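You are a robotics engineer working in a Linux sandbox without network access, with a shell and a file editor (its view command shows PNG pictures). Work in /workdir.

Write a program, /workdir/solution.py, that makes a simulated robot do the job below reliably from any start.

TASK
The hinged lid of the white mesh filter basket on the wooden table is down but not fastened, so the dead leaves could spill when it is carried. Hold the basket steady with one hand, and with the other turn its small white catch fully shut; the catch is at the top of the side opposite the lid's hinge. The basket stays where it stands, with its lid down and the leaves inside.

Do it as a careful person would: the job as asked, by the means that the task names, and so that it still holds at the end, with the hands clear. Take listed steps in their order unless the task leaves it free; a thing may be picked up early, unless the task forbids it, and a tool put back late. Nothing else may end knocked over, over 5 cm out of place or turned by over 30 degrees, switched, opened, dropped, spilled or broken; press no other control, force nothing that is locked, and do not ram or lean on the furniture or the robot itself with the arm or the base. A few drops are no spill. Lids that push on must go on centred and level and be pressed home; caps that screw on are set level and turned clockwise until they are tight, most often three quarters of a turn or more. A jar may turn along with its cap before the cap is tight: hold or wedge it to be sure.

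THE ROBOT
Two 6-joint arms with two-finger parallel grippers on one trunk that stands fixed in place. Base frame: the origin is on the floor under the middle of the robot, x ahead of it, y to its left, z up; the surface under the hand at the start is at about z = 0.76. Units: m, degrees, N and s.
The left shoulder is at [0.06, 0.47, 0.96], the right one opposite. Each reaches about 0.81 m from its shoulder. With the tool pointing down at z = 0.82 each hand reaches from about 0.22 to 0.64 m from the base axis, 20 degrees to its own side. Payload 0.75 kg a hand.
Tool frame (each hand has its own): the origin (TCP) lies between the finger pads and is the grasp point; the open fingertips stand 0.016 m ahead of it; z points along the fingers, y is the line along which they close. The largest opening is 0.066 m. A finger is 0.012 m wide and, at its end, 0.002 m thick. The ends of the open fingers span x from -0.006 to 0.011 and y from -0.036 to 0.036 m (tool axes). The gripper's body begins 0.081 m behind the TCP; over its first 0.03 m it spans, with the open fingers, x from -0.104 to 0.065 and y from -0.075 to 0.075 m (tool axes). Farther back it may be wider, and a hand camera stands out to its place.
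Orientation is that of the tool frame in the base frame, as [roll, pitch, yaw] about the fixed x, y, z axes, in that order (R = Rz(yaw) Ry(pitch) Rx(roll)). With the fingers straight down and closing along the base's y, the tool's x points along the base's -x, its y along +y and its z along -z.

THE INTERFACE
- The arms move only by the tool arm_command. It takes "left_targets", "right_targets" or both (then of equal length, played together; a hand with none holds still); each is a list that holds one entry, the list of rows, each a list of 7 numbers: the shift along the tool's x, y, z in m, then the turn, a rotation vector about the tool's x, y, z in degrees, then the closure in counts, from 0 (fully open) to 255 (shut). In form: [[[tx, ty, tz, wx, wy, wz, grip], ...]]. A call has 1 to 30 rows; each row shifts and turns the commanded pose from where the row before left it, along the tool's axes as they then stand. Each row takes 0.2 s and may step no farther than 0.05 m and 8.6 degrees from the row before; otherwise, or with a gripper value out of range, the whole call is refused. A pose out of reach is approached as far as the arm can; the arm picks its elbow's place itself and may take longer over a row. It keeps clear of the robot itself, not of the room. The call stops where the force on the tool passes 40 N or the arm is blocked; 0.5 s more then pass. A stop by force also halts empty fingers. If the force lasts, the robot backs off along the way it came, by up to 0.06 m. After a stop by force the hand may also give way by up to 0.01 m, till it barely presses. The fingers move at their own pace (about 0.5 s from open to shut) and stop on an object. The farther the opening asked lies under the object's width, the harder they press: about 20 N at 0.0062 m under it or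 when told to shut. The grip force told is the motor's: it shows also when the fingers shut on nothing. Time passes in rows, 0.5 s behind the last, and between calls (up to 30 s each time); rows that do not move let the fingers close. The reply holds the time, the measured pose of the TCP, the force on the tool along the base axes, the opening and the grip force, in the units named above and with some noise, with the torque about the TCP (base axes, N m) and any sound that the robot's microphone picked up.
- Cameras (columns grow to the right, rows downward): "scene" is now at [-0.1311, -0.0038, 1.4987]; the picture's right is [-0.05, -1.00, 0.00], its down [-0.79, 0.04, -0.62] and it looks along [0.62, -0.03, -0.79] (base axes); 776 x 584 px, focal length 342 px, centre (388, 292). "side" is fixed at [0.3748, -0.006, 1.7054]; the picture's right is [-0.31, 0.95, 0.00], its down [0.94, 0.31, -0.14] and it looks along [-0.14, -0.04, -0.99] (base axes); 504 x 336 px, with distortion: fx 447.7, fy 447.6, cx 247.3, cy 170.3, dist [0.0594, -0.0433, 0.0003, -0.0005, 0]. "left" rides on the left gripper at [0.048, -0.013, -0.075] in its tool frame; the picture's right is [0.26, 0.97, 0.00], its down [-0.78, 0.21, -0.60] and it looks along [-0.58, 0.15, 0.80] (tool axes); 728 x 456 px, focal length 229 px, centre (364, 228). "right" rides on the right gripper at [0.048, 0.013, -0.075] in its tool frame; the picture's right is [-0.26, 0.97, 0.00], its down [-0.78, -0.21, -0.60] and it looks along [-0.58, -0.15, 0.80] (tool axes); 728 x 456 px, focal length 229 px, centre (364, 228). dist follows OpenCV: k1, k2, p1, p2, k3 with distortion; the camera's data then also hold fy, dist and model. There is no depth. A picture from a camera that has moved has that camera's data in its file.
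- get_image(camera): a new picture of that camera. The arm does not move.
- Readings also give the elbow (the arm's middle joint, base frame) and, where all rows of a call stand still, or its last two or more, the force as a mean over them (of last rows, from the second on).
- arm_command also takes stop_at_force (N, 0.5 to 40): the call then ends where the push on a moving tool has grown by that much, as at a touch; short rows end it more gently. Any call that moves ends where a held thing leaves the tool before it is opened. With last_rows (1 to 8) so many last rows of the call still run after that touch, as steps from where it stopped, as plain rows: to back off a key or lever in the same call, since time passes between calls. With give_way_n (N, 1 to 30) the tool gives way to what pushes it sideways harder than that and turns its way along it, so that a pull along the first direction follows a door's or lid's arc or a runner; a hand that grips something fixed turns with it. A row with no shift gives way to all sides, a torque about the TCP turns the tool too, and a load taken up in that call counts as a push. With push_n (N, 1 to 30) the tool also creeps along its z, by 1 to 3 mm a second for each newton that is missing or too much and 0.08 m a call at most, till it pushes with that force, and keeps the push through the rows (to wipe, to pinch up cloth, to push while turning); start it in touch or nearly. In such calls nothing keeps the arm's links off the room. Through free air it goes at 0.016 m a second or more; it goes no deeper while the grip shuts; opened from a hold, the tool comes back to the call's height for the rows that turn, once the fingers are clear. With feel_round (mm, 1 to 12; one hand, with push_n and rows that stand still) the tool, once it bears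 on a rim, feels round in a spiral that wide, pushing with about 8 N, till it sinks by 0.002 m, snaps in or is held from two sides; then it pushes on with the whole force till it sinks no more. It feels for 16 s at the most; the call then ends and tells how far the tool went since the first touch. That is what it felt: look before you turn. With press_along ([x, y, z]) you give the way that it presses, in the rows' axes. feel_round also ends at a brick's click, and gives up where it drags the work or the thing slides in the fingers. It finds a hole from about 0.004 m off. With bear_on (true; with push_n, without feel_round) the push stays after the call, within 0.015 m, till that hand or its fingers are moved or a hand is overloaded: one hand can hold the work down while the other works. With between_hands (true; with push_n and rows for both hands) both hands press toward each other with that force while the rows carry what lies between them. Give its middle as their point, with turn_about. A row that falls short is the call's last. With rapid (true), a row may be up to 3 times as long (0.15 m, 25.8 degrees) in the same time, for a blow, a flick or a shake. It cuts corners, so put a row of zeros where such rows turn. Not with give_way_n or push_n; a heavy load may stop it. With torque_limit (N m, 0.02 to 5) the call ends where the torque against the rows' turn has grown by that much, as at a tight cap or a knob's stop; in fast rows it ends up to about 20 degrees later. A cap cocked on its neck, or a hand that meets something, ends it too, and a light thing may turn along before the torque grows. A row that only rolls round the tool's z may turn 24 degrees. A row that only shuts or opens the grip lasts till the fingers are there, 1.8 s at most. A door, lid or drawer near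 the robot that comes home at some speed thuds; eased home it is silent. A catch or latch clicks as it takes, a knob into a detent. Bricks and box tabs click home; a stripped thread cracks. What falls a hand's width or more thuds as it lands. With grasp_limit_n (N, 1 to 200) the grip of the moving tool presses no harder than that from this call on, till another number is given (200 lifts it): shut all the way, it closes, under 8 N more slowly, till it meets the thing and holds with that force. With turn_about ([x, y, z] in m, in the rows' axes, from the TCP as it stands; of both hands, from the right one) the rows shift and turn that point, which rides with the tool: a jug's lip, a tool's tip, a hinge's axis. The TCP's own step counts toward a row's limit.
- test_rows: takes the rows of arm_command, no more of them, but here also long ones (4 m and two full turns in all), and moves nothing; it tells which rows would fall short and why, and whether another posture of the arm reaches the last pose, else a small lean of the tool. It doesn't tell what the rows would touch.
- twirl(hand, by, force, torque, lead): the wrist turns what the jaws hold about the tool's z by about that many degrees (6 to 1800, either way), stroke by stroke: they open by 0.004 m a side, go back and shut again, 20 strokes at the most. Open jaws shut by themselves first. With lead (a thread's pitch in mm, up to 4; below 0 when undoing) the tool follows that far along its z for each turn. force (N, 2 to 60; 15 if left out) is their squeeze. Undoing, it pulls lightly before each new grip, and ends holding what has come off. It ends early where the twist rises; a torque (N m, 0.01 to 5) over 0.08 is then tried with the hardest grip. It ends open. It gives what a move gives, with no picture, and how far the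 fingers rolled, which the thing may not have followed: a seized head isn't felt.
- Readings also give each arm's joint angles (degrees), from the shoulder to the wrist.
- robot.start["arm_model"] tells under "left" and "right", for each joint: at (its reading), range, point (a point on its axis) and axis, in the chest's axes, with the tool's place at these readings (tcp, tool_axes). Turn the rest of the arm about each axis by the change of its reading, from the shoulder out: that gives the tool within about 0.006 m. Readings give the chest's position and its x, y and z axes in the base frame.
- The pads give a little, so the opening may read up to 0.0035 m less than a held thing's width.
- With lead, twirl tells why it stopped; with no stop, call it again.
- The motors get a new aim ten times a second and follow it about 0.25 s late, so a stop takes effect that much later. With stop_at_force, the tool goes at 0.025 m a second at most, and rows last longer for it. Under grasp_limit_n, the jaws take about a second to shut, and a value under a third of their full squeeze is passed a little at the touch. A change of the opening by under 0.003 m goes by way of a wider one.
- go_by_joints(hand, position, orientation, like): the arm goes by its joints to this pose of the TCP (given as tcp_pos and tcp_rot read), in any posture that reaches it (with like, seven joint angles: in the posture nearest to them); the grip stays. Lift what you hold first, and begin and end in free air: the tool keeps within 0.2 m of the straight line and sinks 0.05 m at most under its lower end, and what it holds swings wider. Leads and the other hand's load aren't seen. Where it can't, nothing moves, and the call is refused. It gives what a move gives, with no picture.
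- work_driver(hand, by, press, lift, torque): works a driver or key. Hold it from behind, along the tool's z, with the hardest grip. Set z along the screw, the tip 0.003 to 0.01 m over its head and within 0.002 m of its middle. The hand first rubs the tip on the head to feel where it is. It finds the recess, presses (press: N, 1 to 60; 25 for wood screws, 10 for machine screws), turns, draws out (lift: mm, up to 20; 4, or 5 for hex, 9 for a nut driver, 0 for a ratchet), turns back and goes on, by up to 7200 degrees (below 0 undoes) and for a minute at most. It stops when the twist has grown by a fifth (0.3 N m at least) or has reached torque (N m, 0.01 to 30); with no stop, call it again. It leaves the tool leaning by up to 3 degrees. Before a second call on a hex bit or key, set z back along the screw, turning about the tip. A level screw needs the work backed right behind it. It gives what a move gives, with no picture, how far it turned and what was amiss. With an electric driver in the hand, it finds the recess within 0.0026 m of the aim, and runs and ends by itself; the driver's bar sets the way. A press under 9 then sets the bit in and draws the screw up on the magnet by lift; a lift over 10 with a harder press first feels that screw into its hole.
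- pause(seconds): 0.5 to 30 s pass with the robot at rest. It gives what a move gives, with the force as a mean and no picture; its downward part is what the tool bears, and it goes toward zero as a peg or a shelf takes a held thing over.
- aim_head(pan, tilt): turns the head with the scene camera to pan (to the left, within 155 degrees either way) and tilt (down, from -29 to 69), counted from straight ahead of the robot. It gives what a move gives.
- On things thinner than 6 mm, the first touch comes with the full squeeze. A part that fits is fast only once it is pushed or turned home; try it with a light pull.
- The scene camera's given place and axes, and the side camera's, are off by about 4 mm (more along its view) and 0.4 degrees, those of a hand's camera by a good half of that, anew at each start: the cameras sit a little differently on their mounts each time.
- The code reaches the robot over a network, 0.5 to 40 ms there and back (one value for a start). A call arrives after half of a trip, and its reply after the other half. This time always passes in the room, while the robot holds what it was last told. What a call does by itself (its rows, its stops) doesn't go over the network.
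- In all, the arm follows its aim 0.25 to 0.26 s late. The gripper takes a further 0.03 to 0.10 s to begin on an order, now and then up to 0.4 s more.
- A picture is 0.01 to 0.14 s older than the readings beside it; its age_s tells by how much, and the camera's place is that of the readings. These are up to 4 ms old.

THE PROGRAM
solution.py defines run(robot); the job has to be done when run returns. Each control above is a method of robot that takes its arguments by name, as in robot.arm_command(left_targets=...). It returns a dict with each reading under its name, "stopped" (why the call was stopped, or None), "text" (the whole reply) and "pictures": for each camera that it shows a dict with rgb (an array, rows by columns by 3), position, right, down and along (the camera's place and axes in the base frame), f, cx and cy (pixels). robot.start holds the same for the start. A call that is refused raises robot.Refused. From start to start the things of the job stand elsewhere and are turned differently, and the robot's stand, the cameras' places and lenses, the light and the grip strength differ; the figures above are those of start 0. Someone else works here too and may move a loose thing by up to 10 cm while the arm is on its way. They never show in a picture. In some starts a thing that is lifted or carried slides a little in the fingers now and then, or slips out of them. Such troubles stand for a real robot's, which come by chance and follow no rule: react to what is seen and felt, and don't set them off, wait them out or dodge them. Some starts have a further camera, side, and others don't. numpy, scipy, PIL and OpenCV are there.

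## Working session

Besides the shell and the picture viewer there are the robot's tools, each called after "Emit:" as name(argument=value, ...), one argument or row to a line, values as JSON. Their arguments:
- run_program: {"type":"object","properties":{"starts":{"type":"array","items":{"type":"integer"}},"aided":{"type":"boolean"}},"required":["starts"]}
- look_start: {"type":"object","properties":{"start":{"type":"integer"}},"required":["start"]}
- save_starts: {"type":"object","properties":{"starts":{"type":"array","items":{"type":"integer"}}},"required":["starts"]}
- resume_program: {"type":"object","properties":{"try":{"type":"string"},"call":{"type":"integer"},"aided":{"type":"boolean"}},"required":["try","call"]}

Start 0 reads:
time: 0.0
left_tcp_pos: [0.3182, 0.1555, 1.0296]
left_tcp_rot: [179.5, -0.5, -180.0]
left_ft_force: [-0.2, -0.9, 0.3]
left_wrist_torque: [0.03, 0.01, -0.02]
left_gripper_width: 0.0662
left_finger_force: 0.2
left_joint angles: [50.6, 9.8, 0.0, 83.3, 0.1, 87.6, 50.5]
left_elbow: [0.1309, 0.3859, 1.247]
right_tcp_pos: [0.3324, -0.1224, 1.029]
right_tcp_rot: [-179.4, -0.4, -180.0]
right_ft_force: [0.2, 1.1, 0.6]
right_wrist_torque: [-0.06, 0.01, 0.03]
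right_gripper_width: 0.0659
right_finger_force: 0.0
right_joint angles: [51.9, 16.9, 0.0, 73.3, 0.0, 90.5, 51.8]
right_elbow: [0.1504, -0.3582, 1.2293]
chest position: [-0.0001, 0.0001, 0.96]
chest axes: [[1.0, 0.0, 0.0], [0.0, 1.0, 0.0], [0.0, 0.0, 1.0]]
head pan, tilt: [-2.9, 51.9]
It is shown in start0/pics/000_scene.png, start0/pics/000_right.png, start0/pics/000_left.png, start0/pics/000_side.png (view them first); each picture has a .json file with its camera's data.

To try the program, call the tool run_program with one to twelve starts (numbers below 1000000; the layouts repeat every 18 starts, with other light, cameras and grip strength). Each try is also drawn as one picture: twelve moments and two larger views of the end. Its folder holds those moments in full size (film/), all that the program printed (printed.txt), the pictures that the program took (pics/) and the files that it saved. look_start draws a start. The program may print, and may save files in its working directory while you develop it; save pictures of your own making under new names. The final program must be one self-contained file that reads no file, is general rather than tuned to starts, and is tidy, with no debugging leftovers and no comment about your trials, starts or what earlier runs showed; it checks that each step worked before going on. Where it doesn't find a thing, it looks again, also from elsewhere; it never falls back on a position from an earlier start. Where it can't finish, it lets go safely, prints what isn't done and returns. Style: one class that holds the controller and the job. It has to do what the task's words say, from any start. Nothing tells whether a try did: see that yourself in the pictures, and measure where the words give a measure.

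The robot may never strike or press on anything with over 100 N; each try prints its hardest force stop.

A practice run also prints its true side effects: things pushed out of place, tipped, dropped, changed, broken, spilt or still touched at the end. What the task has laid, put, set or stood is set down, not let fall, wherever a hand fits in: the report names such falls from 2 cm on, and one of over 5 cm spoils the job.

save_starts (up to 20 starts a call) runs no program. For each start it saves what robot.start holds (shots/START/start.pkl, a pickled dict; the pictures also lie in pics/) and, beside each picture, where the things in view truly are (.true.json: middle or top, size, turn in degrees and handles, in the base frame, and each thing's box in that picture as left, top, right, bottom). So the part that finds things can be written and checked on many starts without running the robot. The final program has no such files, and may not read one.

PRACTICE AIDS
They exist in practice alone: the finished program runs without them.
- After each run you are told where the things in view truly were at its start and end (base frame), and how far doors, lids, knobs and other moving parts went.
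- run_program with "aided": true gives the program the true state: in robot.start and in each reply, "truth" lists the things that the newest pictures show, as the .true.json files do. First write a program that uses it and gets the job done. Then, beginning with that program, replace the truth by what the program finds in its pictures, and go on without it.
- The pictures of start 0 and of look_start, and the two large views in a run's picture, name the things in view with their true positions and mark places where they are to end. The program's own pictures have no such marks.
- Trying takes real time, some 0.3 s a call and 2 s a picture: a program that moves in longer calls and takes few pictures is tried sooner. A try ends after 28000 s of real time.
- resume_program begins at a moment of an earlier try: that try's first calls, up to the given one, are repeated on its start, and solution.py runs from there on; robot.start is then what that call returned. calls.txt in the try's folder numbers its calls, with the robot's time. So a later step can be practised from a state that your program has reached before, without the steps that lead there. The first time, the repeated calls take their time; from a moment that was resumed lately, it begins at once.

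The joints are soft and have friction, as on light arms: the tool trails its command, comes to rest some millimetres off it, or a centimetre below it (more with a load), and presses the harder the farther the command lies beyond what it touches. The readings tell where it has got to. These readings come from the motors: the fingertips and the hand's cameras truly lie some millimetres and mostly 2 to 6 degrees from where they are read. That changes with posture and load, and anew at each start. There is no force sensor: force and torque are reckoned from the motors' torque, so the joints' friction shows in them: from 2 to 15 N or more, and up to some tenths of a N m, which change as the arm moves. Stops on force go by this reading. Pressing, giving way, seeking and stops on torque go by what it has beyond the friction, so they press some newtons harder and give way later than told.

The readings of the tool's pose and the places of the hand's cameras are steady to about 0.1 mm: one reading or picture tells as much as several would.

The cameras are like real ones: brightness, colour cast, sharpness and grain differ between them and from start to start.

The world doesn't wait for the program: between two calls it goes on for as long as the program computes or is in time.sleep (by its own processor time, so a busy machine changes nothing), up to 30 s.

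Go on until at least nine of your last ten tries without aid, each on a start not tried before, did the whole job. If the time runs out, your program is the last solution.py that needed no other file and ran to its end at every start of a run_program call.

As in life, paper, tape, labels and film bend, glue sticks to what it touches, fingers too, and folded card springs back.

```bash
cd /workdir; ls -laR . | head -50; cat start0/pics/*.json; nproc; free -g; python3 -V; pip list 2>/dev/null
```

```text
.:
total 16
drwxr-xr-x  4 agent agent 4096 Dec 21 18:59 .
drwxr-xr-x 22 root  root  4096 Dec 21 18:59 ..
drwxr-xr-x  2 agent agent 4096 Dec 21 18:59 pics
drwxr-xr-x  3 agent agent 4096 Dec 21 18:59 start0

./pics:
total 8
drwxr-xr-x 2 agent agent 4096 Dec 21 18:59 .
drwxr-xr-x 4 agent agent 4096 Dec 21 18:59 ..

./start0:
total 12
drwxr-xr-x 3 agent agent 4096 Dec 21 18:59 .
drwxr-xr-x 4 agent agent 4096 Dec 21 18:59 ..
drwxr-xr-x 2 agent agent 4096 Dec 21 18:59 pics

./start0/pics:
total 1680
drwxr-xr-x 2 agent agent   4096 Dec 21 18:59 .
drwxr-xr-x 3 agent agent   4096 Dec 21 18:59 ..
-rw-r--r-- 1 agent agent    196 Jan  1  1970 000_left.json
-rw-r--r-- 1 agent agent 451577 Jan  1  1970 000_left.png
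-rw-r--r-- 1 agent agent    198 Jan  1  1970 000_right.json
-rw-r--r-- 1 agent agent 437141 Jan  1  1970 000_right.png
-rw-r--r-- 1 agent agent    201 Jan  1  1970 000_scene.json
-rw-r--r-- 1 agent agent 568595 Jan  1  1970 000_scene.png
-rw-r--r-- 1 agent agent    275 Jan  1  1970 000_side.json
-rw-r--r-- 1 agent agent 233105 Jan  1  1970 000_side.png
{"position": [0.2713, 0.1427, 1.1051], "right": [-0.256, 0.9666, 0.0117], "down": [0.7813, 0.1998, 0.5913], "along": [0.5692, 0.1604, -0.8063], "f": 228.9, "cx": 364.0, "cy": 228.0, "age_s": 0.09}{"position": [0.2855, -0.1087, 1.1048], "right": [0.2547, 0.9669, -0.0109], "down": [0.781, -0.199, 0.592], "along": [0.5703, -0.1593, -0.8058], "f": 228.9, "cx": 364.0, "cy": 228.0, "age_s": 0.096}{"position": [-0.1311, -0.0038, 1.4987], "right": [-0.0505, -0.9987, 0.0], "down": [-0.7856, 0.0398, -0.6174], "along": [0.6166, -0.0312, -0.7867], "f": 341.7, "cx": 388.0, "cy": 292.0, "age_s": 0.098}{"position": [0.3748, -0.006, 1.7054], "right": [-0.3089, 0.9511, 0.0], "down": [0.9411, 0.3057, -0.1443], "along": [-0.1372, -0.0446, -0.9895], "f": 447.7, "cx": 247.3, "cy": 170.3, "fy": 447.6, "dist": [0.0594, -0.0433, 0.0003, -0.0005, 0], "model": "radial", "age_s": 0.1}2
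               total        used        free      shared  buff/cache   available
Mem:               3           0           3           0           0           3
Swap:              0           0           0
Python 3.13.15
```

View /workdir/start0/pics/000_scene.png

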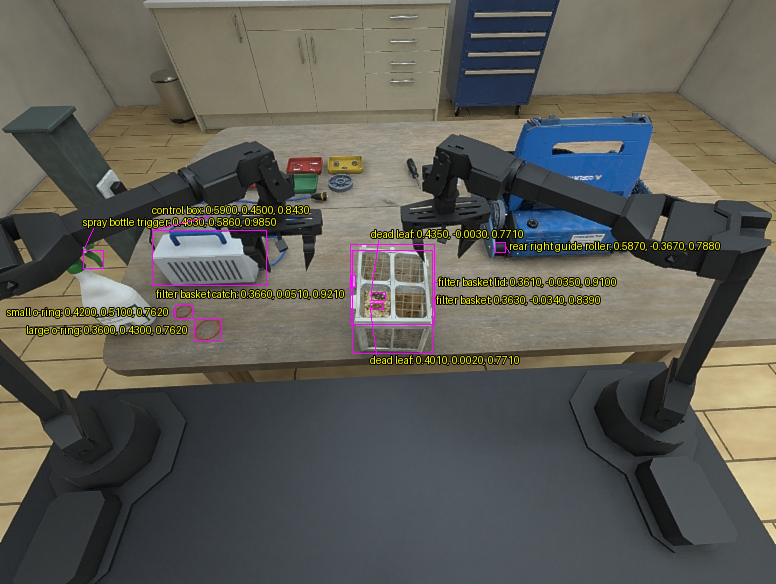

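View /workdir/start0/pics/000_right.png

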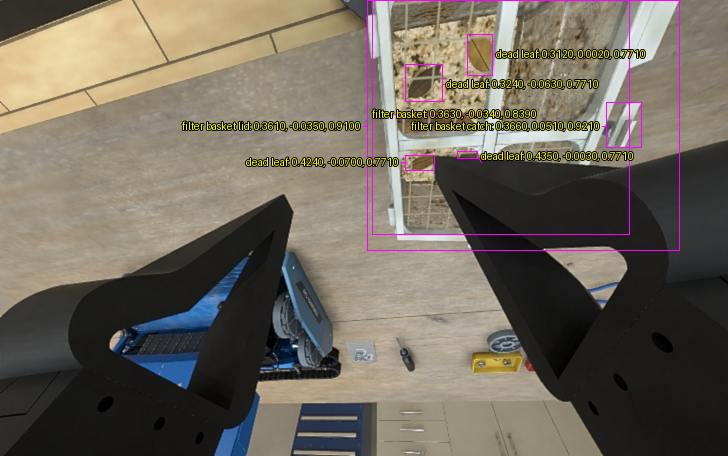

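View /workdir/start0/pics/000_left.png

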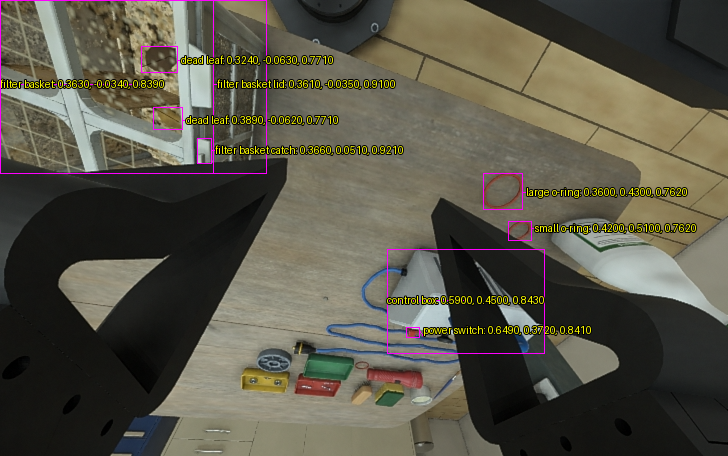

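View /workdir/start0/pics/000_side.png

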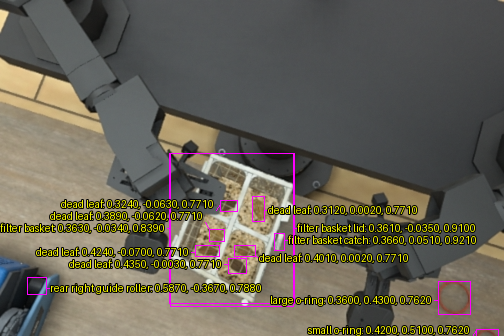

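Emit:
save_starts(
  starts=[0,1,2,3,4,5,6,7,8,9,10,11,12,13,14,15,16,17],
)

```text
shots/0: start.pkl, pics/000_scene.true.json, pics/000_right.true.json, pics/000_left.true.json, pics/000_side.true.json
shots/1: start.pkl, pics/000_scene.true.json, pics/000_right.true.json, pics/000_left.true.json, pics/000_side.true.json
shots/2: start.pkl, pics/000_scene.true.json, pics/000_right.true.json, pics/000_left.true.json, pics/000_side.true.json
shots/3: start.pkl, pics/000_scene.true.json, pics/000_right.true.json, pics/000_left.true.json, pics/000_side.true.json
shots/4: start.pkl, pics/000_scene.true.json, pics/000_right.true.json, pics/000_left.true.json, pics/000_side.true.json
shots/5: start.pkl, pics/000_scene.true.json, pics/000_right.true.json, pics/000_left.true.json, pics/000_side.true.json
shots/6: start.pkl, pics/000_scene.true.json, pics/000_right.true.json, pics/000_left.true.json, pics/000_side.true.json
shots/7: start.pkl, pics/000_scene.true.json, pics/000_right.true.json, pics/000_left.true.json, pics/000_side.true.json
shots/8: start.pkl, pics/000_scene.true.json, pics/000_right.true.json, pics/000_left.true.json, pics/000_side.true.json
shots/9: start.pkl, pics/000_scene.true.json, pics/000_right.true.json, pics/000_left.true.json, pics/000_side.true.json
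shots/10: start.pkl, pics/000_scene.true.json, pics/000_right.true.json, pics/000_left.true.json, pics/000_side.true.json
shots/11: start.pkl, pics/000_scene.true.json, pics/000_right.true.json, pics/000_left.true.json, pics/000_side.true.json
shots/12: start.pkl, pics/000_scene.true.json, pics/000_right.true.json, pics/000_left.true.json, pics/000_side.true.json
shots/13: start.pkl, pics/000_scene.true.json, pics/000_right.true.json, pics/000_left.true.json, pics/000_side.true.json
shots/14: start.pkl, pics/000_scene.true.json, pics/000_right.true.json, pics/000_left.true.json, pics/000_side.true.json
shots/15: start.pkl, pics/000_scene.true.json, pics/000_right.true.json, pics/000_left.true.json, pics/000_side.true.json
shots/16: start.pkl, pics/000_scene.true.json, pics/000_right.true.json, pics/000_left.true.json, pics/000_side.true.json
shots/17: start.pkl, pics/000_scene.true.json, pics/000_right.true.json, pics/000_left.true.json, pics/000_side.true.json
```

```bash
cd /workdir; ls shots/0 shots/0/pics; cat shots/0/pics/000_scene.true.json; echo; python3 -c "
import pickle,json
s=pickle.load(open('shots/0/start.pkl','rb'))
for k,v in s.items():
    if k=='pictures':
        for c,p in v.items(): print(c,{a:(b if a!='rgb' else b.shape) for a,b in p.items()})
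    else: print(k,repr(v))
for i in range(18):
    t=json.load(open(f'shots/{i}/pics/000_scene.true.json'))
    print(i)
    for o in (t if isinstance(t,list) else t.get('things',t)):
        if 'basket' in str(o): print('  ',o)
"; python3 -c "import cv2,scipy,numpy;print(cv2.__version__,scipy.__version__,numpy.__version__)"; python3 -c "import matplotlib"; python3 -c "import torch"; which gcc
```

```text
shots/0:
pics
start.pkl

shots/0/pics:
000_left.json
000_left.png
000_left.true.json
000_right.json
000_right.png
000_right.true.json
000_scene.json
000_scene.png
000_scene.true.json
000_side.json
000_side.png
000_side.true.json
{"time_s": 0.0, "things": [{"name": "filter basket", "centre": [0.363, -0.034, 0.839], "size": [0.18, 0.224, 0.158], "yaw": 82.0, "tilt": 0, "foot_top_z": [0.76, 0.917], "box": [352, 250, 432, 353]}, {"name": "filter basket catch", "centre": [0.366, 0.051, 0.921], "handles": [[0.369, 0.051, 0.924]], "moves": "turns", "axis": [0.0, 0.0, 1.0], "pivot": [0.369, 0.051, 0.918], "now": 0.0, "shut_open": [90.0, 0.0], "box": [351, 275, 355, 287]}, {"name": "filter basket lid", "centre": [0.361, -0.035, 0.91], "handles": [[0.311, 0.051, 0.914]], "moves": "turns", "axis": [1.0, -0.06, 0.0], "pivot": [0.446, -0.123, 0.909], "now": -0.0, "shut_open": [0.0, 120.0], "box": [350, 244, 434, 324]}, {"name": "dead leaf", "centre": [0.324, -0.063, 0.771], "size": [0.049, 0.023, 0.004], "yaw": 122.0, "tilt": 0, "foot_top_z": [0.769, 0.773]}, {"name": "dead leaf", "centre": [0.389, -0.062, 0.771], "size": [0.04, 0.021, 0.004], "yaw": 72.0, "tilt": 0, "foot_top_z": [0.769, 0.773]}, {"name": "dead leaf", "centre": [0.424, -0.07, 0.771], "size": [0.045, 0.021, 0.004], "yaw": 102.0, "tilt": 0, "foot_top_z": [0.769, 0.773]}, {"name": "dead leaf", "centre": [0.312, 0.002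, 0.771], "size": [0.047, 0.025, 0.004], "yaw": 32.0, "tilt": 0, "foot_top_z": [0.769, 0.773]}, {"name": "dead leaf", "centre": [0.401, 0.002, 0.771], "size": [0.037, 0.02, 0.004], "yaw": 94.0, "tilt": 0, "foot_top_z": [0.769, 0.773], "box": [370, 303, 383, 309]}, {"name": "dead leaf", "centre": [0.435, -0.003, 0.771], "size": [0.043, 0.026, 0.004], "yaw": 67.0, "tilt": 0, "foot_top_z": [0.769, 0.773], "box": [371, 292, 385, 300]}, {"name": "large o-ring", "centre": [0.36, 0.43, 0.762], "size": [0.064, 0.061, 0.004], "yaw": 90.0, "tilt": 0, "foot_top_z": [0.76, 0.764], "box": [194, 319, 221, 340]}, {"name": "rear right guide roller", "centre": [0.587, -0.367, 0.788], "moves": "turns", "axis": [0.0, 1.0, 0.0], "pivot": [0.587, -0.367, 0.788], "now": -0.0, "shut_open": [0.0, 360.0], "box": [495, 242, 505, 252]}, {"name": "spray bottle trigger", "centre": [0.403, 0.586, 0.985], "handles": [[0.405, 0.579, 0.98]], "moves": "turns", "axis": [0.94, 0.34, 0.0], "pivot": [0.401, 0.589, 1.008], "now": -0.0, "shut_open": [0.0, 20.0], "box": [83, 250, 103, 268]}, {"name": "power switch", "centre": [0.649, 0.372, 0.841], "handles": [[0.656, 0.372, 0.846]], "moves": "turns", "axis": [0.0, -1.0, 0.0], "pivot": [0.644, 0.372, 0.837], "now": -14.0, "shut_open": [-14.0, 14.0]}, {"name": "control box", "centre": [0.59, 0.45, 0.843], "size": [0.23, 0.17, 0.165], "yaw": 90.0, "tilt": 0, "foot_top_z": [0.76, 0.925], "handles": [[0.548, 0.45, 0.916]], "box": [152, 230, 266, 285]}, {"name": "small o-ring", "centre": [0.42, 0.51, 0.762], "size": [0.042, 0.04, 0.004], "yaw": 90.0, "tilt": 0, "foot_top_z": [0.76, 0.764], "box": [175, 305, 192, 318]}]}
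stopped None
text 'time: 0.0\nleft_tcp_pos: [0.3182, 0.1555, 1.0296]\nleft_tcp_rot: [179.5, -0.5, -180.0]\nleft_ft_force: [-0.2, -0.9, 0.3]\nleft_wrist_torque: [0.03, 0.01, -0.02]\nleft_gripper_width: 0.0662\nleft_finger_force: 0.2\nleft_joint angles: [50.6, 9.8, 0.0, 83.3, 0.1, 87.6, 50.5]\nleft_elbow: [0.1309, 0.3859, 1.247]\nright_tcp_pos: [0.3324, -0.1224, 1.029]\nright_tcp_rot: [-179.4, -0.4, -180.0]\nright_ft_force: [0.2, 1.1, 0.6]\nright_wrist_torque: [-0.06, 0.01, 0.03]\nright_gripper_width: 0.0659\nright_finger_force: 0.0\nright_joint angles: [51.9, 16.9, 0.0, 73.3, 0.0, 90.5, 51.8]\nright_elbow: [0.1504, -0.3582, 1.2293]\nchest position: [-0.0001, 0.0001, 0.96]\nchest axes: [[1.0, 0.0, 0.0], [0.0, 1.0, 0.0], [0.0, 0.0, 1.0]]\nhead pan, tilt: [-2.9, 51.9]'
time 0.0
left_tcp_pos [0.3182, 0.1555, 1.0296]
left_tcp_rot [179.5, -0.5, -180.0]
left_ft_force [-0.2, -0.9, 0.3]
left_wrist_torque [0.03, 0.01, -0.02]
left_gripper_width 0.0662
left_finger_force 0.2
left_joint angles [50.6, 9.8, 0.0, 83.3, 0.1, 87.6, 50.5]
left_elbow [0.1309, 0.3859, 1.247]
right_tcp_pos [0.3324, -0.1224, 1.029]
right_tcp_rot [-179.4, -0.4, -180.0]
right_ft_force [0.2, 1.1, 0.6]
right_wrist_torque [-0.06, 0.01, 0.03]
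right_gripper_width 0.0659
right_finger_force 0.0
right_joint angles [51.9, 16.9, 0.0, 73.3, 0.0, 90.5, 51.8]
right_elbow [0.1504, -0.3582, 1.2293]
chest position [-0.0001, 0.0001, 0.96]
chest axes [[1.0, 0.0, 0.0], [0.0, 1.0, 0.0], [0.0, 0.0, 1.0]]
head pan, tilt [-2.9, 51.9]
scene {'position': array([-0.1311, -0.0038,  1.4987]), 'right': array([-0.0505, -0.9987,  0.    ]), 'down': array([-0.7856,  0.0398, -0.6174]), 'along': array([ 0.6166, -0.0312, -0.7867]), 'f': 341.7, 'cx': 388.0, 'cy': 292.0, 'age_s': 0.098, 'rgb': (584, 776, 3)}
right {'position': array([ 0.2855, -0.1087,  1.1048]), 'right': array([ 0.2547,  0.9669, -0.0109]), 'down': array([ 0.781, -0.199,  0.592]), 'along': array([ 0.5703, -0.1593, -0.8058]), 'f': 228.9, 'cx': 364.0, 'cy': 228.0, 'age_s': 0.096, 'rgb': (456, 728, 3)}
left {'position': array([0.2713, 0.1427, 1.1051]), 'right': array([-0.256 ,  0.9666,  0.0117]), 'down': array([0.7813, 0.1998, 0.5913]), 'along': array([ 0.5692,  0.1604, -0.8063]), 'f': 228.9, 'cx': 364.0, 'cy': 228.0, 'age_s': 0.09, 'rgb': (456, 728, 3)}
side {'position': array([ 0.3748, -0.006 ,  1.7054]), 'right': array([-0.3089,  0.9511,  0.    ]), 'down': array([ 0.9411,  0.3057, -0.1443]), 'along': array([-0.1372, -0.0446, -0.9895]), 'f': 447.7, 'cx': 247.3, 'cy': 170.3, 'fy': 447.6, 'dist': array([ 0.0594, -0.0433,  0.0003, -0.0005,  0.    ]), 'model': 'radial', 'age_s': 0.1, 'rgb': (336, 504, 3)}
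arm_model {'left': {'at': [50.57, 9.82, 0.0, 83.27, 0.12, 87.62, 50.49], 'range': [[-175.0, 175.0], [-104.0, 70.0], [0.0, 0.0], [2.0, 178.0], [-175.0, 175.0], [-105.0, 126.0], [-175.0, 175.0]], 'point': [[0.06, 0.47, -0.048], [0.06, 0.47, 0.0], [0.06, 0.47, 0.0], [0.1298, 0.3852, 0.2854], [0.2566, 0.2309, 0.2747], [0.32, 0.1538, 0.2693], [0.319, 0.1546, 0.1645]], 'axis': [[0.0, 0.0, -1.0], [0.7724, 0.6351, 0.0], [0.0, 0.0, 0.0], [0.7724, 0.6351, 0.0], [-0.6342, 0.7713, 0.0539], [0.7724, 0.6352, -0.002], [0.0095, -0.0083, 0.9999]], 'slides': [False, False, False, False, False, False, False], 'tcp': [0.3182, 0.1554, 0.0695], 'tool_axes': [[-1.0, 0.0005, 0.0087], [0.0006, 1.0, 0.0083], [-0.0087, 0.0083, -0.9999]]}, 'right': {'at': [51.91, 16.9, 0.0, 73.32, 0.02, 90.53, 51.84], 'range': [[-175.0, 175.0], [-104.0, 70.0], [0.0, 0.0], [2.0, 178.0], [-175.0, 175.0], [-105.0, 126.0], [-175.0, 175.0]], 'point': [[0.06, -0.47, -0.0481], [0.06, -0.47, 0.0], [0.06, -0.47, 0.0], [0.1489, -0.3565, 0.2697], [0.2723, -0.1991, 0.269], [0.334, -0.1204, 0.2686], [0.3331, -0.1215, 0.1639]], 'axis': [[0.0, 0.0, 1.0], [-0.7871, 0.6169, 0.0], [0.0, 0.0, 0.0], [-0.7871, 0.6169, 0.0], [0.6169, 0.7871, -0.0037], [-0.7871, 0.6169, 0.0003], [-0.0083, -0.0101, -0.9999]], 'slides': [False, False, False, False, False, False, False], 'tcp': [0.3324, -0.1224, 0.0689], 'tool_axes': [[-1.0, -0.0004, 0.0075], [-0.0005, 1.0, -0.0101], [-0.0075, -0.0101, -0.9999]]}}
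0
   {'name': 'filter basket', 'centre': [0.363, -0.034, 0.839], 'size': [0.18, 0.224, 0.158], 'yaw': 82.0, 'tilt': 0, 'foot_top_z': [0.76, 0.917], 'box': [352, 250, 432, 353]}
   {'name': 'filter basket catch', 'centre': [0.366, 0.051, 0.921], 'handles': [[0.369, 0.051, 0.924]], 'moves': 'turns', 'axis': [0.0, 0.0, 1.0], 'pivot': [0.369, 0.051, 0.918], 'now': 0.0, 'shut_open': [90.0, 0.0], 'box': [351, 275, 355, 287]}
   {'name': 'filter basket lid', 'centre': [0.361, -0.035, 0.91], 'handles': [[0.311, 0.051, 0.914]], 'moves': 'turns', 'axis': [1.0, -0.06, 0.0], 'pivot': [0.446, -0.123, 0.909], 'now': -0.0, 'shut_open': [0.0, 120.0], 'box': [350, 244, 434, 324]}
1
   {'name': 'filter basket', 'centre': [0.382, 0.118, 0.839], 'size': [0.18, 0.224, 0.158], 'yaw': -55.0, 'tilt': 0, 'foot_top_z': [0.76, 0.917], 'box': [289, 283, 388, 380]}
   {'name': 'filter basket catch', 'centre': [0.438, 0.054, 0.921], 'handles': [[0.436, 0.052, 0.924]], 'moves': 'turns', 'axis': [0.0, 0.0, 1.0], 'pivot': [0.436, 0.052, 0.918], 'now': 0.0, 'shut_open': [90.0, 0.0], 'box': [358, 289, 367, 297]}
   {'name': 'filter basket lid', 'centre': [0.383, 0.12, 0.91], 'handles': [[0.478, 0.091, 0.914]], 'moves': 'turns', 'axis': [-0.76, -0.64, 0.0], 'pivot': [0.261, 0.125, 0.909], 'now': -0.0, 'shut_open': [0.0, 120.0], 'box': [288, 276, 388, 352]}
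2
   {'name': 'filter basket', 'centre': [0.435, -0.089, 0.839], 'size': [0.18, 0.224, 0.158], 'yaw': 38.0, 'tilt': 0, 'foot_top_z': [0.76, 0.917], 'box': [261, 277, 379, 401]}
   {'name': 'filter basket catch', 'centre': [0.496, -0.029, 0.921], 'handles': [[0.498, -0.032, 0.924]], 'moves': 'turns', 'axis': [0.0, 0.0, 1.0], 'pivot': [0.498, -0.032, 0.918], 'now': 0.0, 'shut_open': [90.0, 0.0], 'box': [283, 291, 294, 303]}
   {'name': 'filter basket lid', 'centre': [0.433, -0.088, 0.91], 'handles': [[0.457, 0.009, 0.914]], 'moves': 'turns', 'axis': [0.68, -0.73, 0.0], 'pivot': [0.434, -0.21, 0.909], 'now': -0.0, 'shut_open': [0.0, 120.0], 'box': [261, 268, 378, 368]}
3
   {'name': 'filter basket', 'centre': [0.425, -0.065, 0.839], 'size': [0.18, 0.224, 0.158], 'yaw': 127.0, 'tilt': 0, 'foot_top_z': [0.76, 0.917], 'box': [381, 292, 500, 403]}
   {'name': 'filter basket catch', 'centre': [0.368, -0.002, 0.921], 'handles': [[0.37, 0.0, 0.924]], 'moves': 'turns', 'axis': [0.0, 0.0, 1.0], 'pivot': [0.37, 0.0, 0.918], 'now': 0.0, 'shut_open': [90.0, 0.0], 'box': [405, 333, 416, 344]}
   {'name': 'filter basket lid', 'centre': [0.424, -0.067, 0.91], 'handles': [[0.329, -0.041, 0.914]], 'moves': 'turns', 'axis': [0.75, 0.66, 0.0], 'pivot': [0.547, -0.069, 0.909], 'now': -0.0, 'shut_open': [0.0, 120.0], 'box': [382, 285, 500, 372]}
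4
   {'name': 'filter basket', 'centre': [0.491, -0.04, 0.839], 'size': [0.18, 0.224, 0.158], 'yaw': 150.0, 'tilt': 0, 'foot_top_z': [0.76, 0.917], 'box': [327, 218, 423, 301]}
   {'name': 'filter basket catch', 'centre': [0.414, -0.005, 0.921], 'handles': [[0.415, -0.002, 0.924]], 'moves': 'turns', 'axis': [0.0, 0.0, 1.0], 'pivot': [0.415, -0.002, 0.918], 'now': 0.0, 'shut_open': [90.0, 0.0], 'box': [360, 256, 372, 262]}
   {'name': 'filter basket lid', 'centre': [0.491, -0.042, 0.91], 'handles': [[0.393, -0.056, 0.914]], 'moves': 'turns', 'axis': [0.43, 0.9, 0.0], 'pivot': [0.604, 0.003, 0.909], 'now': -0.0, 'shut_open': [0.0, 120.0], 'box': [326, 213, 423, 270]}
5
   {'name': 'filter basket', 'centre': [0.403, -0.012, 0.839], 'size': [0.18, 0.224, 0.158], 'yaw': -136.0, 'tilt': 0, 'foot_top_z': [0.76, 0.917], 'box': [414, 180, 534, 299]}
   {'name': 'filter basket catch', 'centre': [0.348, -0.077, 0.921], 'handles': [[0.346, -0.075, 0.924]], 'moves': 'turns', 'axis': [0.0, 0.0, 1.0], 'pivot': [0.346, -0.075, 0.918], 'now': 0.0, 'shut_open': [90.0, 0.0], 'box': [496, 235, 509, 244]}
   {'name': 'filter basket lid', 'centre': [0.405, -0.013, 0.91], 'handles': [[0.391, -0.111, 0.914]], 'moves': 'turns', 'axis': [-0.75, 0.66, 0.0], 'pivot': [0.393, 0.109, 0.909], 'now': -0.0, 'shut_open': [0.0, 120.0], 'box': [418, 172, 535, 265]}
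6
   {'name': 'filter basket', 'centre': [0.492, -0.025, 0.839], 'size': [0.18, 0.224, 0.158], 'yaw': 161.0, 'tilt': 0, 'foot_top_z': [0.76, 0.917], 'box': [415, 264, 515, 351]}
   {'name': 'filter basket catch', 'centre': [0.409, -0.006, 0.921], 'handles': [[0.41, -0.003, 0.924]], 'moves': 'turns', 'axis': [0.0, 0.0, 1.0], 'pivot': [0.41, -0.003, 0.918], 'now': 0.0, 'shut_open': [90.0, 0.0], 'box': [454, 301, 466, 308]}
   {'name': 'filter basket lid', 'centre': [0.493, -0.027, 0.91], 'handles': [[0.399, -0.059, 0.914]], 'moves': 'turns', 'axis': [0.25, 0.97, 0.0], 'pivot': [0.595, 0.039, 0.909], 'now': -0.0, 'shut_open': [0.0, 120.0], 'box': [417, 260, 514, 321]}
7
   {'name': 'filter basket', 'centre': [0.489, 0.044, 0.839], 'size': [0.18, 0.224, 0.158], 'yaw': -117.0, 'tilt': 0, 'foot_top_z': [0.76, 0.917], 'box': [272, 229, 358, 329]}
   {'name': 'filter basket catch', 'centre': [0.459, -0.035, 0.921], 'handles': [[0.456, -0.034, 0.924]], 'moves': 'turns', 'axis': [0.0, 0.0, 1.0], 'pivot': [0.456, -0.034, 0.918], 'now': 0.0, 'shut_open': [90.0, 0.0], 'box': [347, 252, 353, 261]}
   {'name': 'filter basket lid', 'centre': [0.491, 0.045, 0.91], 'handles': [[0.511, -0.052, 0.914]], 'moves': 'turns', 'axis': [-0.93, 0.37, 0.0], 'pivot': [0.439, 0.155, 0.909], 'now': -0.0, 'shut_open': [0.0, 120.0], 'box': [272, 223, 357, 297]}
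8
   {'name': 'filter basket', 'centre': [0.485, 0.045, 0.839], 'size': [0.18, 0.224, 0.158], 'yaw': -58.0, 'tilt': 0, 'foot_top_z': [0.76, 0.917], 'box': [364, 181, 469, 286]}
   {'name': 'filter basket catch', 'centre': [0.537, -0.022, 0.921], 'handles': [[0.534, -0.024, 0.924]], 'moves': 'turns', 'axis': [0.0, 0.0, 1.0], 'pivot': [0.534, -0.024, 0.918], 'now': 0.0, 'shut_open': [90.0, 0.0], 'box': [441, 191, 450, 200]}
   {'name': 'filter basket lid', 'centre': [0.486, 0.048, 0.91], 'handles': [[0.579, 0.013, 0.914]], 'moves': 'turns', 'axis': [-0.8, -0.59, 0.0], 'pivot': [0.365, 0.061, 0.909], 'now': -0.0, 'shut_open': [0.0, 120.0], 'box': [364, 173, 469, 249]}
9
   {'name': 'filter basket', 'centre': [0.422, 0.043, 0.839], 'size': [0.18, 0.224, 0.158], 'yaw': -102.0, 'tilt': 0, 'foot_top_z': [0.76, 0.917], 'box': [322, 225, 406, 334]}
   {'name': 'filter basket catch', 'centre': [0.413, -0.042, 0.921], 'handles': [[0.41, -0.041, 0.924]], 'moves': 'turns', 'axis': [0.0, 0.0, 1.0], 'pivot': [0.41, -0.041, 0.918], 'now': 0.0, 'shut_open': [90.0, 0.0], 'box': [401, 250, 406, 260]}
   {'name': 'filter basket lid', 'centre': [0.424, 0.043, 0.91], 'handles': [[0.468, -0.046, 0.914]], 'moves': 'turns', 'axis': [-0.99, 0.13, 0.0], 'pivot': [0.346, 0.137, 0.909], 'now': -0.0, 'shut_open': [0.0, 120.0], 'box': [322, 221, 407, 301]}
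10
   {'name': 'filter basket', 'centre': [0.421, -0.043, 0.839], 'size': [0.18, 0.224, 0.158], 'yaw': -90.0, 'tilt': 0, 'foot_top_z': [0.76, 0.917], 'box': [421, 298, 511, 425]}
   {'name': 'filter basket catch', 'centre': [0.431, -0.128, 0.921], 'handles': [[0.427, -0.128, 0.924]], 'moves': 'turns', 'axis': [0.0, 0.0, 1.0], 'pivot': [0.427, -0.128, 0.918], 'now': 0.0, 'shut_open': [90.0, 0.0], 'box': [504, 328, 510, 339]}
   {'name': 'filter basket lid', 'centre': [0.423, -0.042, 0.91], 'handles': [[0.485, -0.12, 0.914]], 'moves': 'turns', 'axis': [-1.0, -0.09, 0.0], 'pivot': [0.326, 0.032, 0.909], 'now': -0.0, 'shut_open': [0.0, 120.0], 'box': [420, 294, 511, 388]}
11
   {'name': 'filter basket', 'centre': [0.439, -0.068, 0.839], 'size': [0.18, 0.224, 0.158], 'yaw': -176.0, 'tilt': 0, 'foot_top_z': [0.76, 0.917], 'box': [280, 305, 383, 416]}
   {'name': 'filter basket catch', 'centre': [0.356, -0.084, 0.921], 'handles': [[0.355, -0.08, 0.924]], 'moves': 'turns', 'axis': [0.0, 0.0, 1.0], 'pivot': [0.355, -0.08, 0.918], 'now': 0.0, 'shut_open': [90.0, 0.0], 'box': [335, 354, 349, 363]}
   {'name': 'filter basket lid', 'centre': [0.441, -0.07, 0.91], 'handles': [[0.367, -0.137, 0.914]], 'moves': 'turns', 'axis': [-0.16, 0.99, 0.0], 'pivot': [0.508, 0.032, 0.909], 'now': -0.0, 'shut_open': [0.0, 120.0], 'box': [279, 299, 382, 380]}
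12
   {'name': 'filter basket', 'centre': [0.47, -0.04, 0.839], 'size': [0.18, 0.224, 0.158], 'yaw': -135.0, 'tilt': 0, 'foot_top_z': [0.76, 0.917], 'box': [388, 200, 475, 293]}
   {'name': 'filter basket catch', 'centre': [0.417, -0.106, 0.921], 'handles': [[0.414, -0.104, 0.924]], 'moves': 'turns', 'axis': [0.0, 0.0, 1.0], 'pivot': [0.414, -0.104, 0.918], 'now': 0.0, 'shut_open': [90.0, 0.0]}
   {'name': 'filter basket lid', 'centre': [0.472, -0.041, 0.91], 'handles': [[0.461, -0.139, 0.914]], 'moves': 'turns', 'axis': [-0.76, 0.65, 0.0], 'pivot': [0.457, 0.08, 0.909], 'now': -0.0, 'shut_open': [0.0, 120.0], 'box': [390, 194, 475, 263]}
13
   {'name': 'filter basket', 'centre': [0.471, -0.142, 0.839], 'size': [0.18, 0.224, 0.158], 'yaw': 84.0, 'tilt': 0, 'foot_top_z': [0.76, 0.917], 'box': [391, 181, 479, 284]}
   {'name': 'filter basket catch', 'centre': [0.471, -0.057, 0.921], 'handles': [[0.474, -0.057, 0.924]], 'moves': 'turns', 'axis': [0.0, 0.0, 1.0], 'pivot': [0.474, -0.057, 0.918], 'now': 0.0, 'shut_open': [90.0, 0.0], 'box': [391, 203, 396, 215]}
   {'name': 'filter basket lid', 'centre': [0.469, -0.143, 0.91], 'handles': [[0.416, -0.059, 0.914]], 'moves': 'turns', 'axis': [1.0, -0.02, 0.0], 'pivot': [0.557, -0.228, 0.909], 'now': -0.0, 'shut_open': [0.0, 120.0], 'box': [393, 174, 480, 250]}
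14
   {'name': 'filter basket', 'centre': [0.429, 0.12, 0.839], 'size': [0.18, 0.224, 0.158], 'yaw': -119.0, 'tilt': 0, 'foot_top_z': [0.76, 0.917], 'box': [263, 249, 363, 363]}
   {'name': 'filter basket catch', 'centre': [0.396, 0.042, 0.921], 'handles': [[0.393, 0.043, 0.924]], 'moves': 'turns', 'axis': [0.0, 0.0, 1.0], 'pivot': [0.393, 0.043, 0.918], 'now': 0.0, 'shut_open': [90.0, 0.0], 'box': [344, 281, 353, 292]}
   {'name': 'filter basket lid', 'centre': [0.431, 0.12, 0.91], 'handles': [[0.447, 0.023, 0.914]], 'moves': 'turns', 'axis': [-0.91, 0.41, 0.0], 'pivot': [0.383, 0.233, 0.909], 'now': -0.0, 'shut_open': [0.0, 120.0], 'box': [262, 242, 362, 330]}
15
   {'name': 'filter basket', 'centre': [0.484, -0.004, 0.839], 'size': [0.18, 0.224, 0.158], 'yaw': -33.0, 'tilt': 0, 'foot_top_z': [0.76, 0.917], 'box': [314, 186, 413, 269]}
   {'name': 'filter basket catch', 'centre': [0.56, -0.043, 0.921], 'handles': [[0.558, -0.046, 0.924]], 'moves': 'turns', 'axis': [0.0, 0.0, 1.0], 'pivot': [0.558, -0.046, 0.918], 'now': 0.0, 'shut_open': [90.0, 0.0], 'box': [370, 182, 380, 187]}
   {'name': 'filter basket lid', 'centre': [0.484, -0.002, 0.91], 'handles': [[0.583, 0.006, 0.914]], 'moves': 'turns', 'axis': [-0.48, -0.88, 0.0], 'pivot': [0.369, -0.041, 0.909], 'now': -0.0, 'shut_open': [0.0, 120.0], 'box': [314, 180, 414, 239]}
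16
   {'name': 'filter basket', 'centre': [0.546, 0.008, 0.839], 'size': [0.18, 0.224, 0.158], 'yaw': -76.0, 'tilt': 0, 'foot_top_z': [0.76, 0.917], 'box': [259, 211, 347, 301]}
   {'name': 'filter basket catch', 'centre': [0.574, -0.072, 0.921], 'handles': [[0.571, -0.073, 0.924]], 'moves': 'turns', 'axis': [0.0, 0.0, 1.0], 'pivot': [0.571, -0.073, 0.918], 'now': 0.0, 'shut_open': [90.0, 0.0]}
   {'name': 'filter basket lid', 'centre': [0.547, 0.01, 0.91], 'handles': [[0.625, -0.052, 0.914]], 'moves': 'turns', 'axis': [-0.95, -0.31, 0.0], 'pivot': [0.436, 0.06, 0.909], 'now': -0.0, 'shut_open': [0.0, 120.0], 'box': [253, 205, 341, 269]}
17
   {'name': 'filter basket', 'centre': [0.424, 0.043, 0.839], 'size': [0.18, 0.224, 0.158], 'yaw': -140.0, 'tilt': 0, 'foot_top_z': [0.76, 0.917], 'box': [404, 246, 513, 354]}
   {'name': 'filter basket catch', 'centre': [0.365, -0.019, 0.921], 'handles': [[0.363, -0.017, 0.924]], 'moves': 'turns', 'axis': [0.0, 0.0, 1.0], 'pivot': [0.363, -0.017, 0.918], 'now': 0.0, 'shut_open': [90.0, 0.0], 'box': [475, 295, 488, 303]}
   {'name': 'filter basket lid', 'centre': [0.426, 0.042, 0.91], 'handles': [[0.406, -0.055, 0.914]], 'moves': 'turns', 'axis': [-0.71, 0.71, 0.0], 'pivot': [0.421, 0.164, 0.909], 'now': -0.0, 'shut_open': [0.0, 120.0], 'box': [406, 239, 512, 320]}
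4.12.0 1.16.1 2.3.5Traceback (most recent call last):
  File "<string>", line 1, in <module>
    import matplotlib
ModuleNotFoundError: No module named 'matplotlib'
Traceback (most recent call last):
  File "<string>", line 1, in <module>
    import torch
ModuleNotFoundError: No module named 'torch'
which: no gcc in (/usr/local/sbin:/usr/local/bin:/usr/sbin:/usr/bin:/sbin:/bin)
```

```bash
cd /workdir; mkdir -p v; cat > mont.py <<'E'
import json,cv2,numpy as np,pickle
tiles=[]
for i in range(18):
    t=json.load(open(f'shots/{i}/pics/000_scene.true.json'))['things']
    b=[o for o in t if o['name']=='filter basket'][0]['box']
    im=cv2.imread(f'shots/{i}/pics/000_scene.png')
    cx,cy=(b[0]+b[2])//2,(b[1]+b[3])//2
    c=im[cy-80:cy+80,cx-80:cx+80]
    c=cv2.resize(c,None,fx=3,fy=3,interpolation=cv2.INTER_CUBIC)
    cv2.putText(c,str(i),(5,25),0,1,(0,255,255),2)
    tiles.append(c)
for k in range(2):
    cv2.imwrite(f'v/m{k}.png',np.vstack([np.hstack(tiles[k*9+r*3:k*9+r*3+3]) for r in range(3)]))
a=[cv2.imread(f'shots/0/pics/000_{c}.png') for c in('left','right')]
cv2.imwrite('v/h0.png',cv2.resize(np.vstack(a),None,fx=1.6,fy=1.6,interpolation=cv2.INTER_CUBIC))
for i in range(18):
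    s=pickle.load(open(f'shots/{i}/start.pkl','rb'))
    print(i,list(s['pictures']),s['left_tcp_pos'],s['left_tcp_rot'],s['right_tcp_pos'],s['right_tcp_rot'],s['head pan, tilt'],s['chest position'],s['pictures']['scene']['position'],s['pictures']['scene']['f'],s['pictures']['left']['f'],s['pictures']['left']['rgb'].shape)
E
python3 mont.py
```

```text
0 ['scene', 'right', 'left', 'side'] [0.3182, 0.1555, 1.0296] [179.5, -0.5, -180.0] [0.3324, -0.1224, 1.029] [-179.4, -0.4, -180.0] [-2.9, 51.9] [-0.0001, 0.0001, 0.96] [-0.1311 -0.0038  1.4987] 341.7 228.9 (456, 728, 3)
1 ['scene', 'right', 'left', 'side'] [0.3083, 0.1748, 1.1111] [179.5, -0.4, 179.9] [0.3384, -0.1026, 1.029] [-179.4, -0.5, -179.9] [-1.8, 46.3] [0.0001, 0.0, 0.9601] [-0.126  -0.0025  1.5063] 302.1 228.9 (456, 728, 3)
2 ['scene', 'right', 'left', 'side'] [0.331, 0.1261, 1.0298] [179.4, -0.4, 179.9] [0.3371, -0.2465, 1.0761] [-179.7, -0.6, -179.9] [-20.2, 44.9] [-0.0001, -0.0, 0.9598] [-0.1297 -0.0283  1.5084] 396.6 228.9 (456, 728, 3)
3 ['scene', 'right', 'left', 'side'] [0.3268, 0.1372, 1.0299] [179.5, -0.4, 179.9] [0.2975, -0.1922, 1.1129] [-179.5, -0.5, -180.0] [4.7, 43.4] [-0.0003, 0.0, 0.96] [-0.1238  0.0069  1.5104] 357.8 228.9 (456, 728, 3)
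4 ['scene', 'right', 'left', 'side'] [0.3251, 0.1412, 1.055] [179.4, -0.5, -180.0] [0.2661, -0.1159, 1.099] [-179.5, -0.1, -180.0] [-5.3, 53.1] [0.0, -0.0001, 0.9602] [-0.1326 -0.0069  1.4971] 313.3 228.9 (456, 728, 3)
5 ['scene', 'right', 'left', 'side'] [0.3431, 0.0886, 1.029] [179.4, -0.4, -180.0] [0.3086, -0.1736, 1.0801] [-179.6, -0.5, -179.9] [16.3, 60.7] [-0.0, 0.0002, 0.96] [-0.1432  0.0187  1.4877] 355.3 228.9 (456, 728, 3)
6 ['scene', 'right', 'left', 'side'] [0.2769, 0.0875, 1.0863] [179.3, -0.2, 180.0] [0.2738, -0.0972, 1.0606] [-179.4, -0.3, -180.0] [14.8, 46.9] [0.0, 0.0002, 0.9601] [-0.1291  0.0206  1.5055] 321.3 228.9 (456, 728, 3)
7 ['scene', 'right', 'left', 'side'] [0.3691, 0.1972, 1.0298] [179.5, -0.5, 179.9] [0.3235, -0.145, 1.0293] [-179.4, -0.4, 180.0] [-11.8, 50.9] [0.0001, -0.0, 0.9599] [-0.1317 -0.0157  1.5   ] 332.4 228.9 (456, 728, 3)
8 ['scene', 'right', 'left', 'side'] [0.3354, 0.1146, 1.0294] [179.4, -0.4, -180.0] [0.2721, -0.1008, 1.0822] [-179.5, -0.4, -179.9] [9.3, 56.4] [-0.0, 0.0003, 0.9601] [-0.1366  0.0115  1.4929] 349.5 228.9 (456, 728, 3)
9 ['scene', 'right', 'left', 'side'] [0.3336, 0.1198, 1.0287] [179.3, -0.5, 180.0] [0.3207, -0.1503, 1.0547] [-179.5, -0.4, -179.9] [0.0, 52.2] [-0.0001, 0.0, 0.96] [-0.1312  0.      1.4983] 350.7 228.9 (456, 728, 3)
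10 ['scene', 'right', 'left', 'side'] [0.3504, 0.0519, 1.0278] [179.3, -0.5, -180.0] [0.3064, -0.1777, 1.0822] [-179.5, -0.4, -179.9] [10.8, 42.7] [-0.0001, 0.0001, 0.9601] [-0.1245  0.0157  1.5115] 394.1 228.9 (456, 728, 3)
11 ['scene', 'right', 'left', 'side'] [0.3436, 0.085, 1.0284] [179.3, -0.5, 179.9] [0.3119, -0.1674, 1.0656] [-179.6, -0.3, -179.9] [-19.2, 41.1] [0.0001, 0.0002, 0.96] [-0.1265 -0.028   1.5138] 345.3 228.9 (456, 728, 3)
12 ['scene', 'right', 'left', 'side'] [0.2807, 0.0735, 1.0499] [179.3, -0.3, 179.9] [0.2801, -0.2172, 1.1539] [-179.6, -0.3, -179.9] [6.0, 56.6] [-0.0001, 0.0001, 0.9599] [-0.1363  0.0075  1.4926] 289.1 228.9 (456, 728, 3)
13 ['scene', 'right', 'left', 'side'] [0.3403, 0.0988, 1.0285] [179.3, -0.5, 179.9] [0.3539, -0.2238, 1.07] [-179.6, -0.4, -179.9] [-4.5, 55.7] [0.0, 0.0001, 0.96] [-0.1352 -0.0056  1.4938] 378.0 228.9 (456, 728, 3)
14 ['scene', 'right', 'left', 'side'] [0.3435, 0.2397, 1.0945] [179.5, -0.5, -180.0] [0.3407, -0.0956, 1.0287] [-179.3, -0.4, -179.9] [-4.2, 49.3] [0.0, -0.0001, 0.9601] [-0.1288 -0.0058  1.5021] 346.9 228.9 (456, 728, 3)
15 ['scene', 'right', 'left', 'side'] [0.2784, 0.0818, 1.0854] [179.3, -0.5, 180.0] [0.2606, -0.1269, 1.0796] [-179.5, -0.2, -179.9] [-5.9, 58.8] [-0.0001, 0.0, 0.9601] [-0.1387 -0.0071  1.49  ] 305.5 228.9 (456, 728, 3)
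16 ['scene', 'right', 'left', 'side'] [0.3253, 0.1409, 1.0297] [179.4, -0.5, 180.0] [0.3089, -0.1732, 1.1131] [-179.6, -0.3, -179.9] [-18.4, 52.7] [-0.0001, -0.0001, 0.96] [-0.1357 -0.0239  1.4976] 310.0 228.9 (456, 728, 3)
17 ['scene', 'right', 'left', 'side'] [0.321, 0.1501, 1.0568] [179.5, -0.5, -179.9] [0.3395, -0.1007, 1.0291] [-179.4, -0.5, -179.9] [17.6, 50.4] [-0.0, -0.0, 0.9599] [-0.1332  0.0234  1.5007] 349.5 228.9 (456, 728, 3)
```

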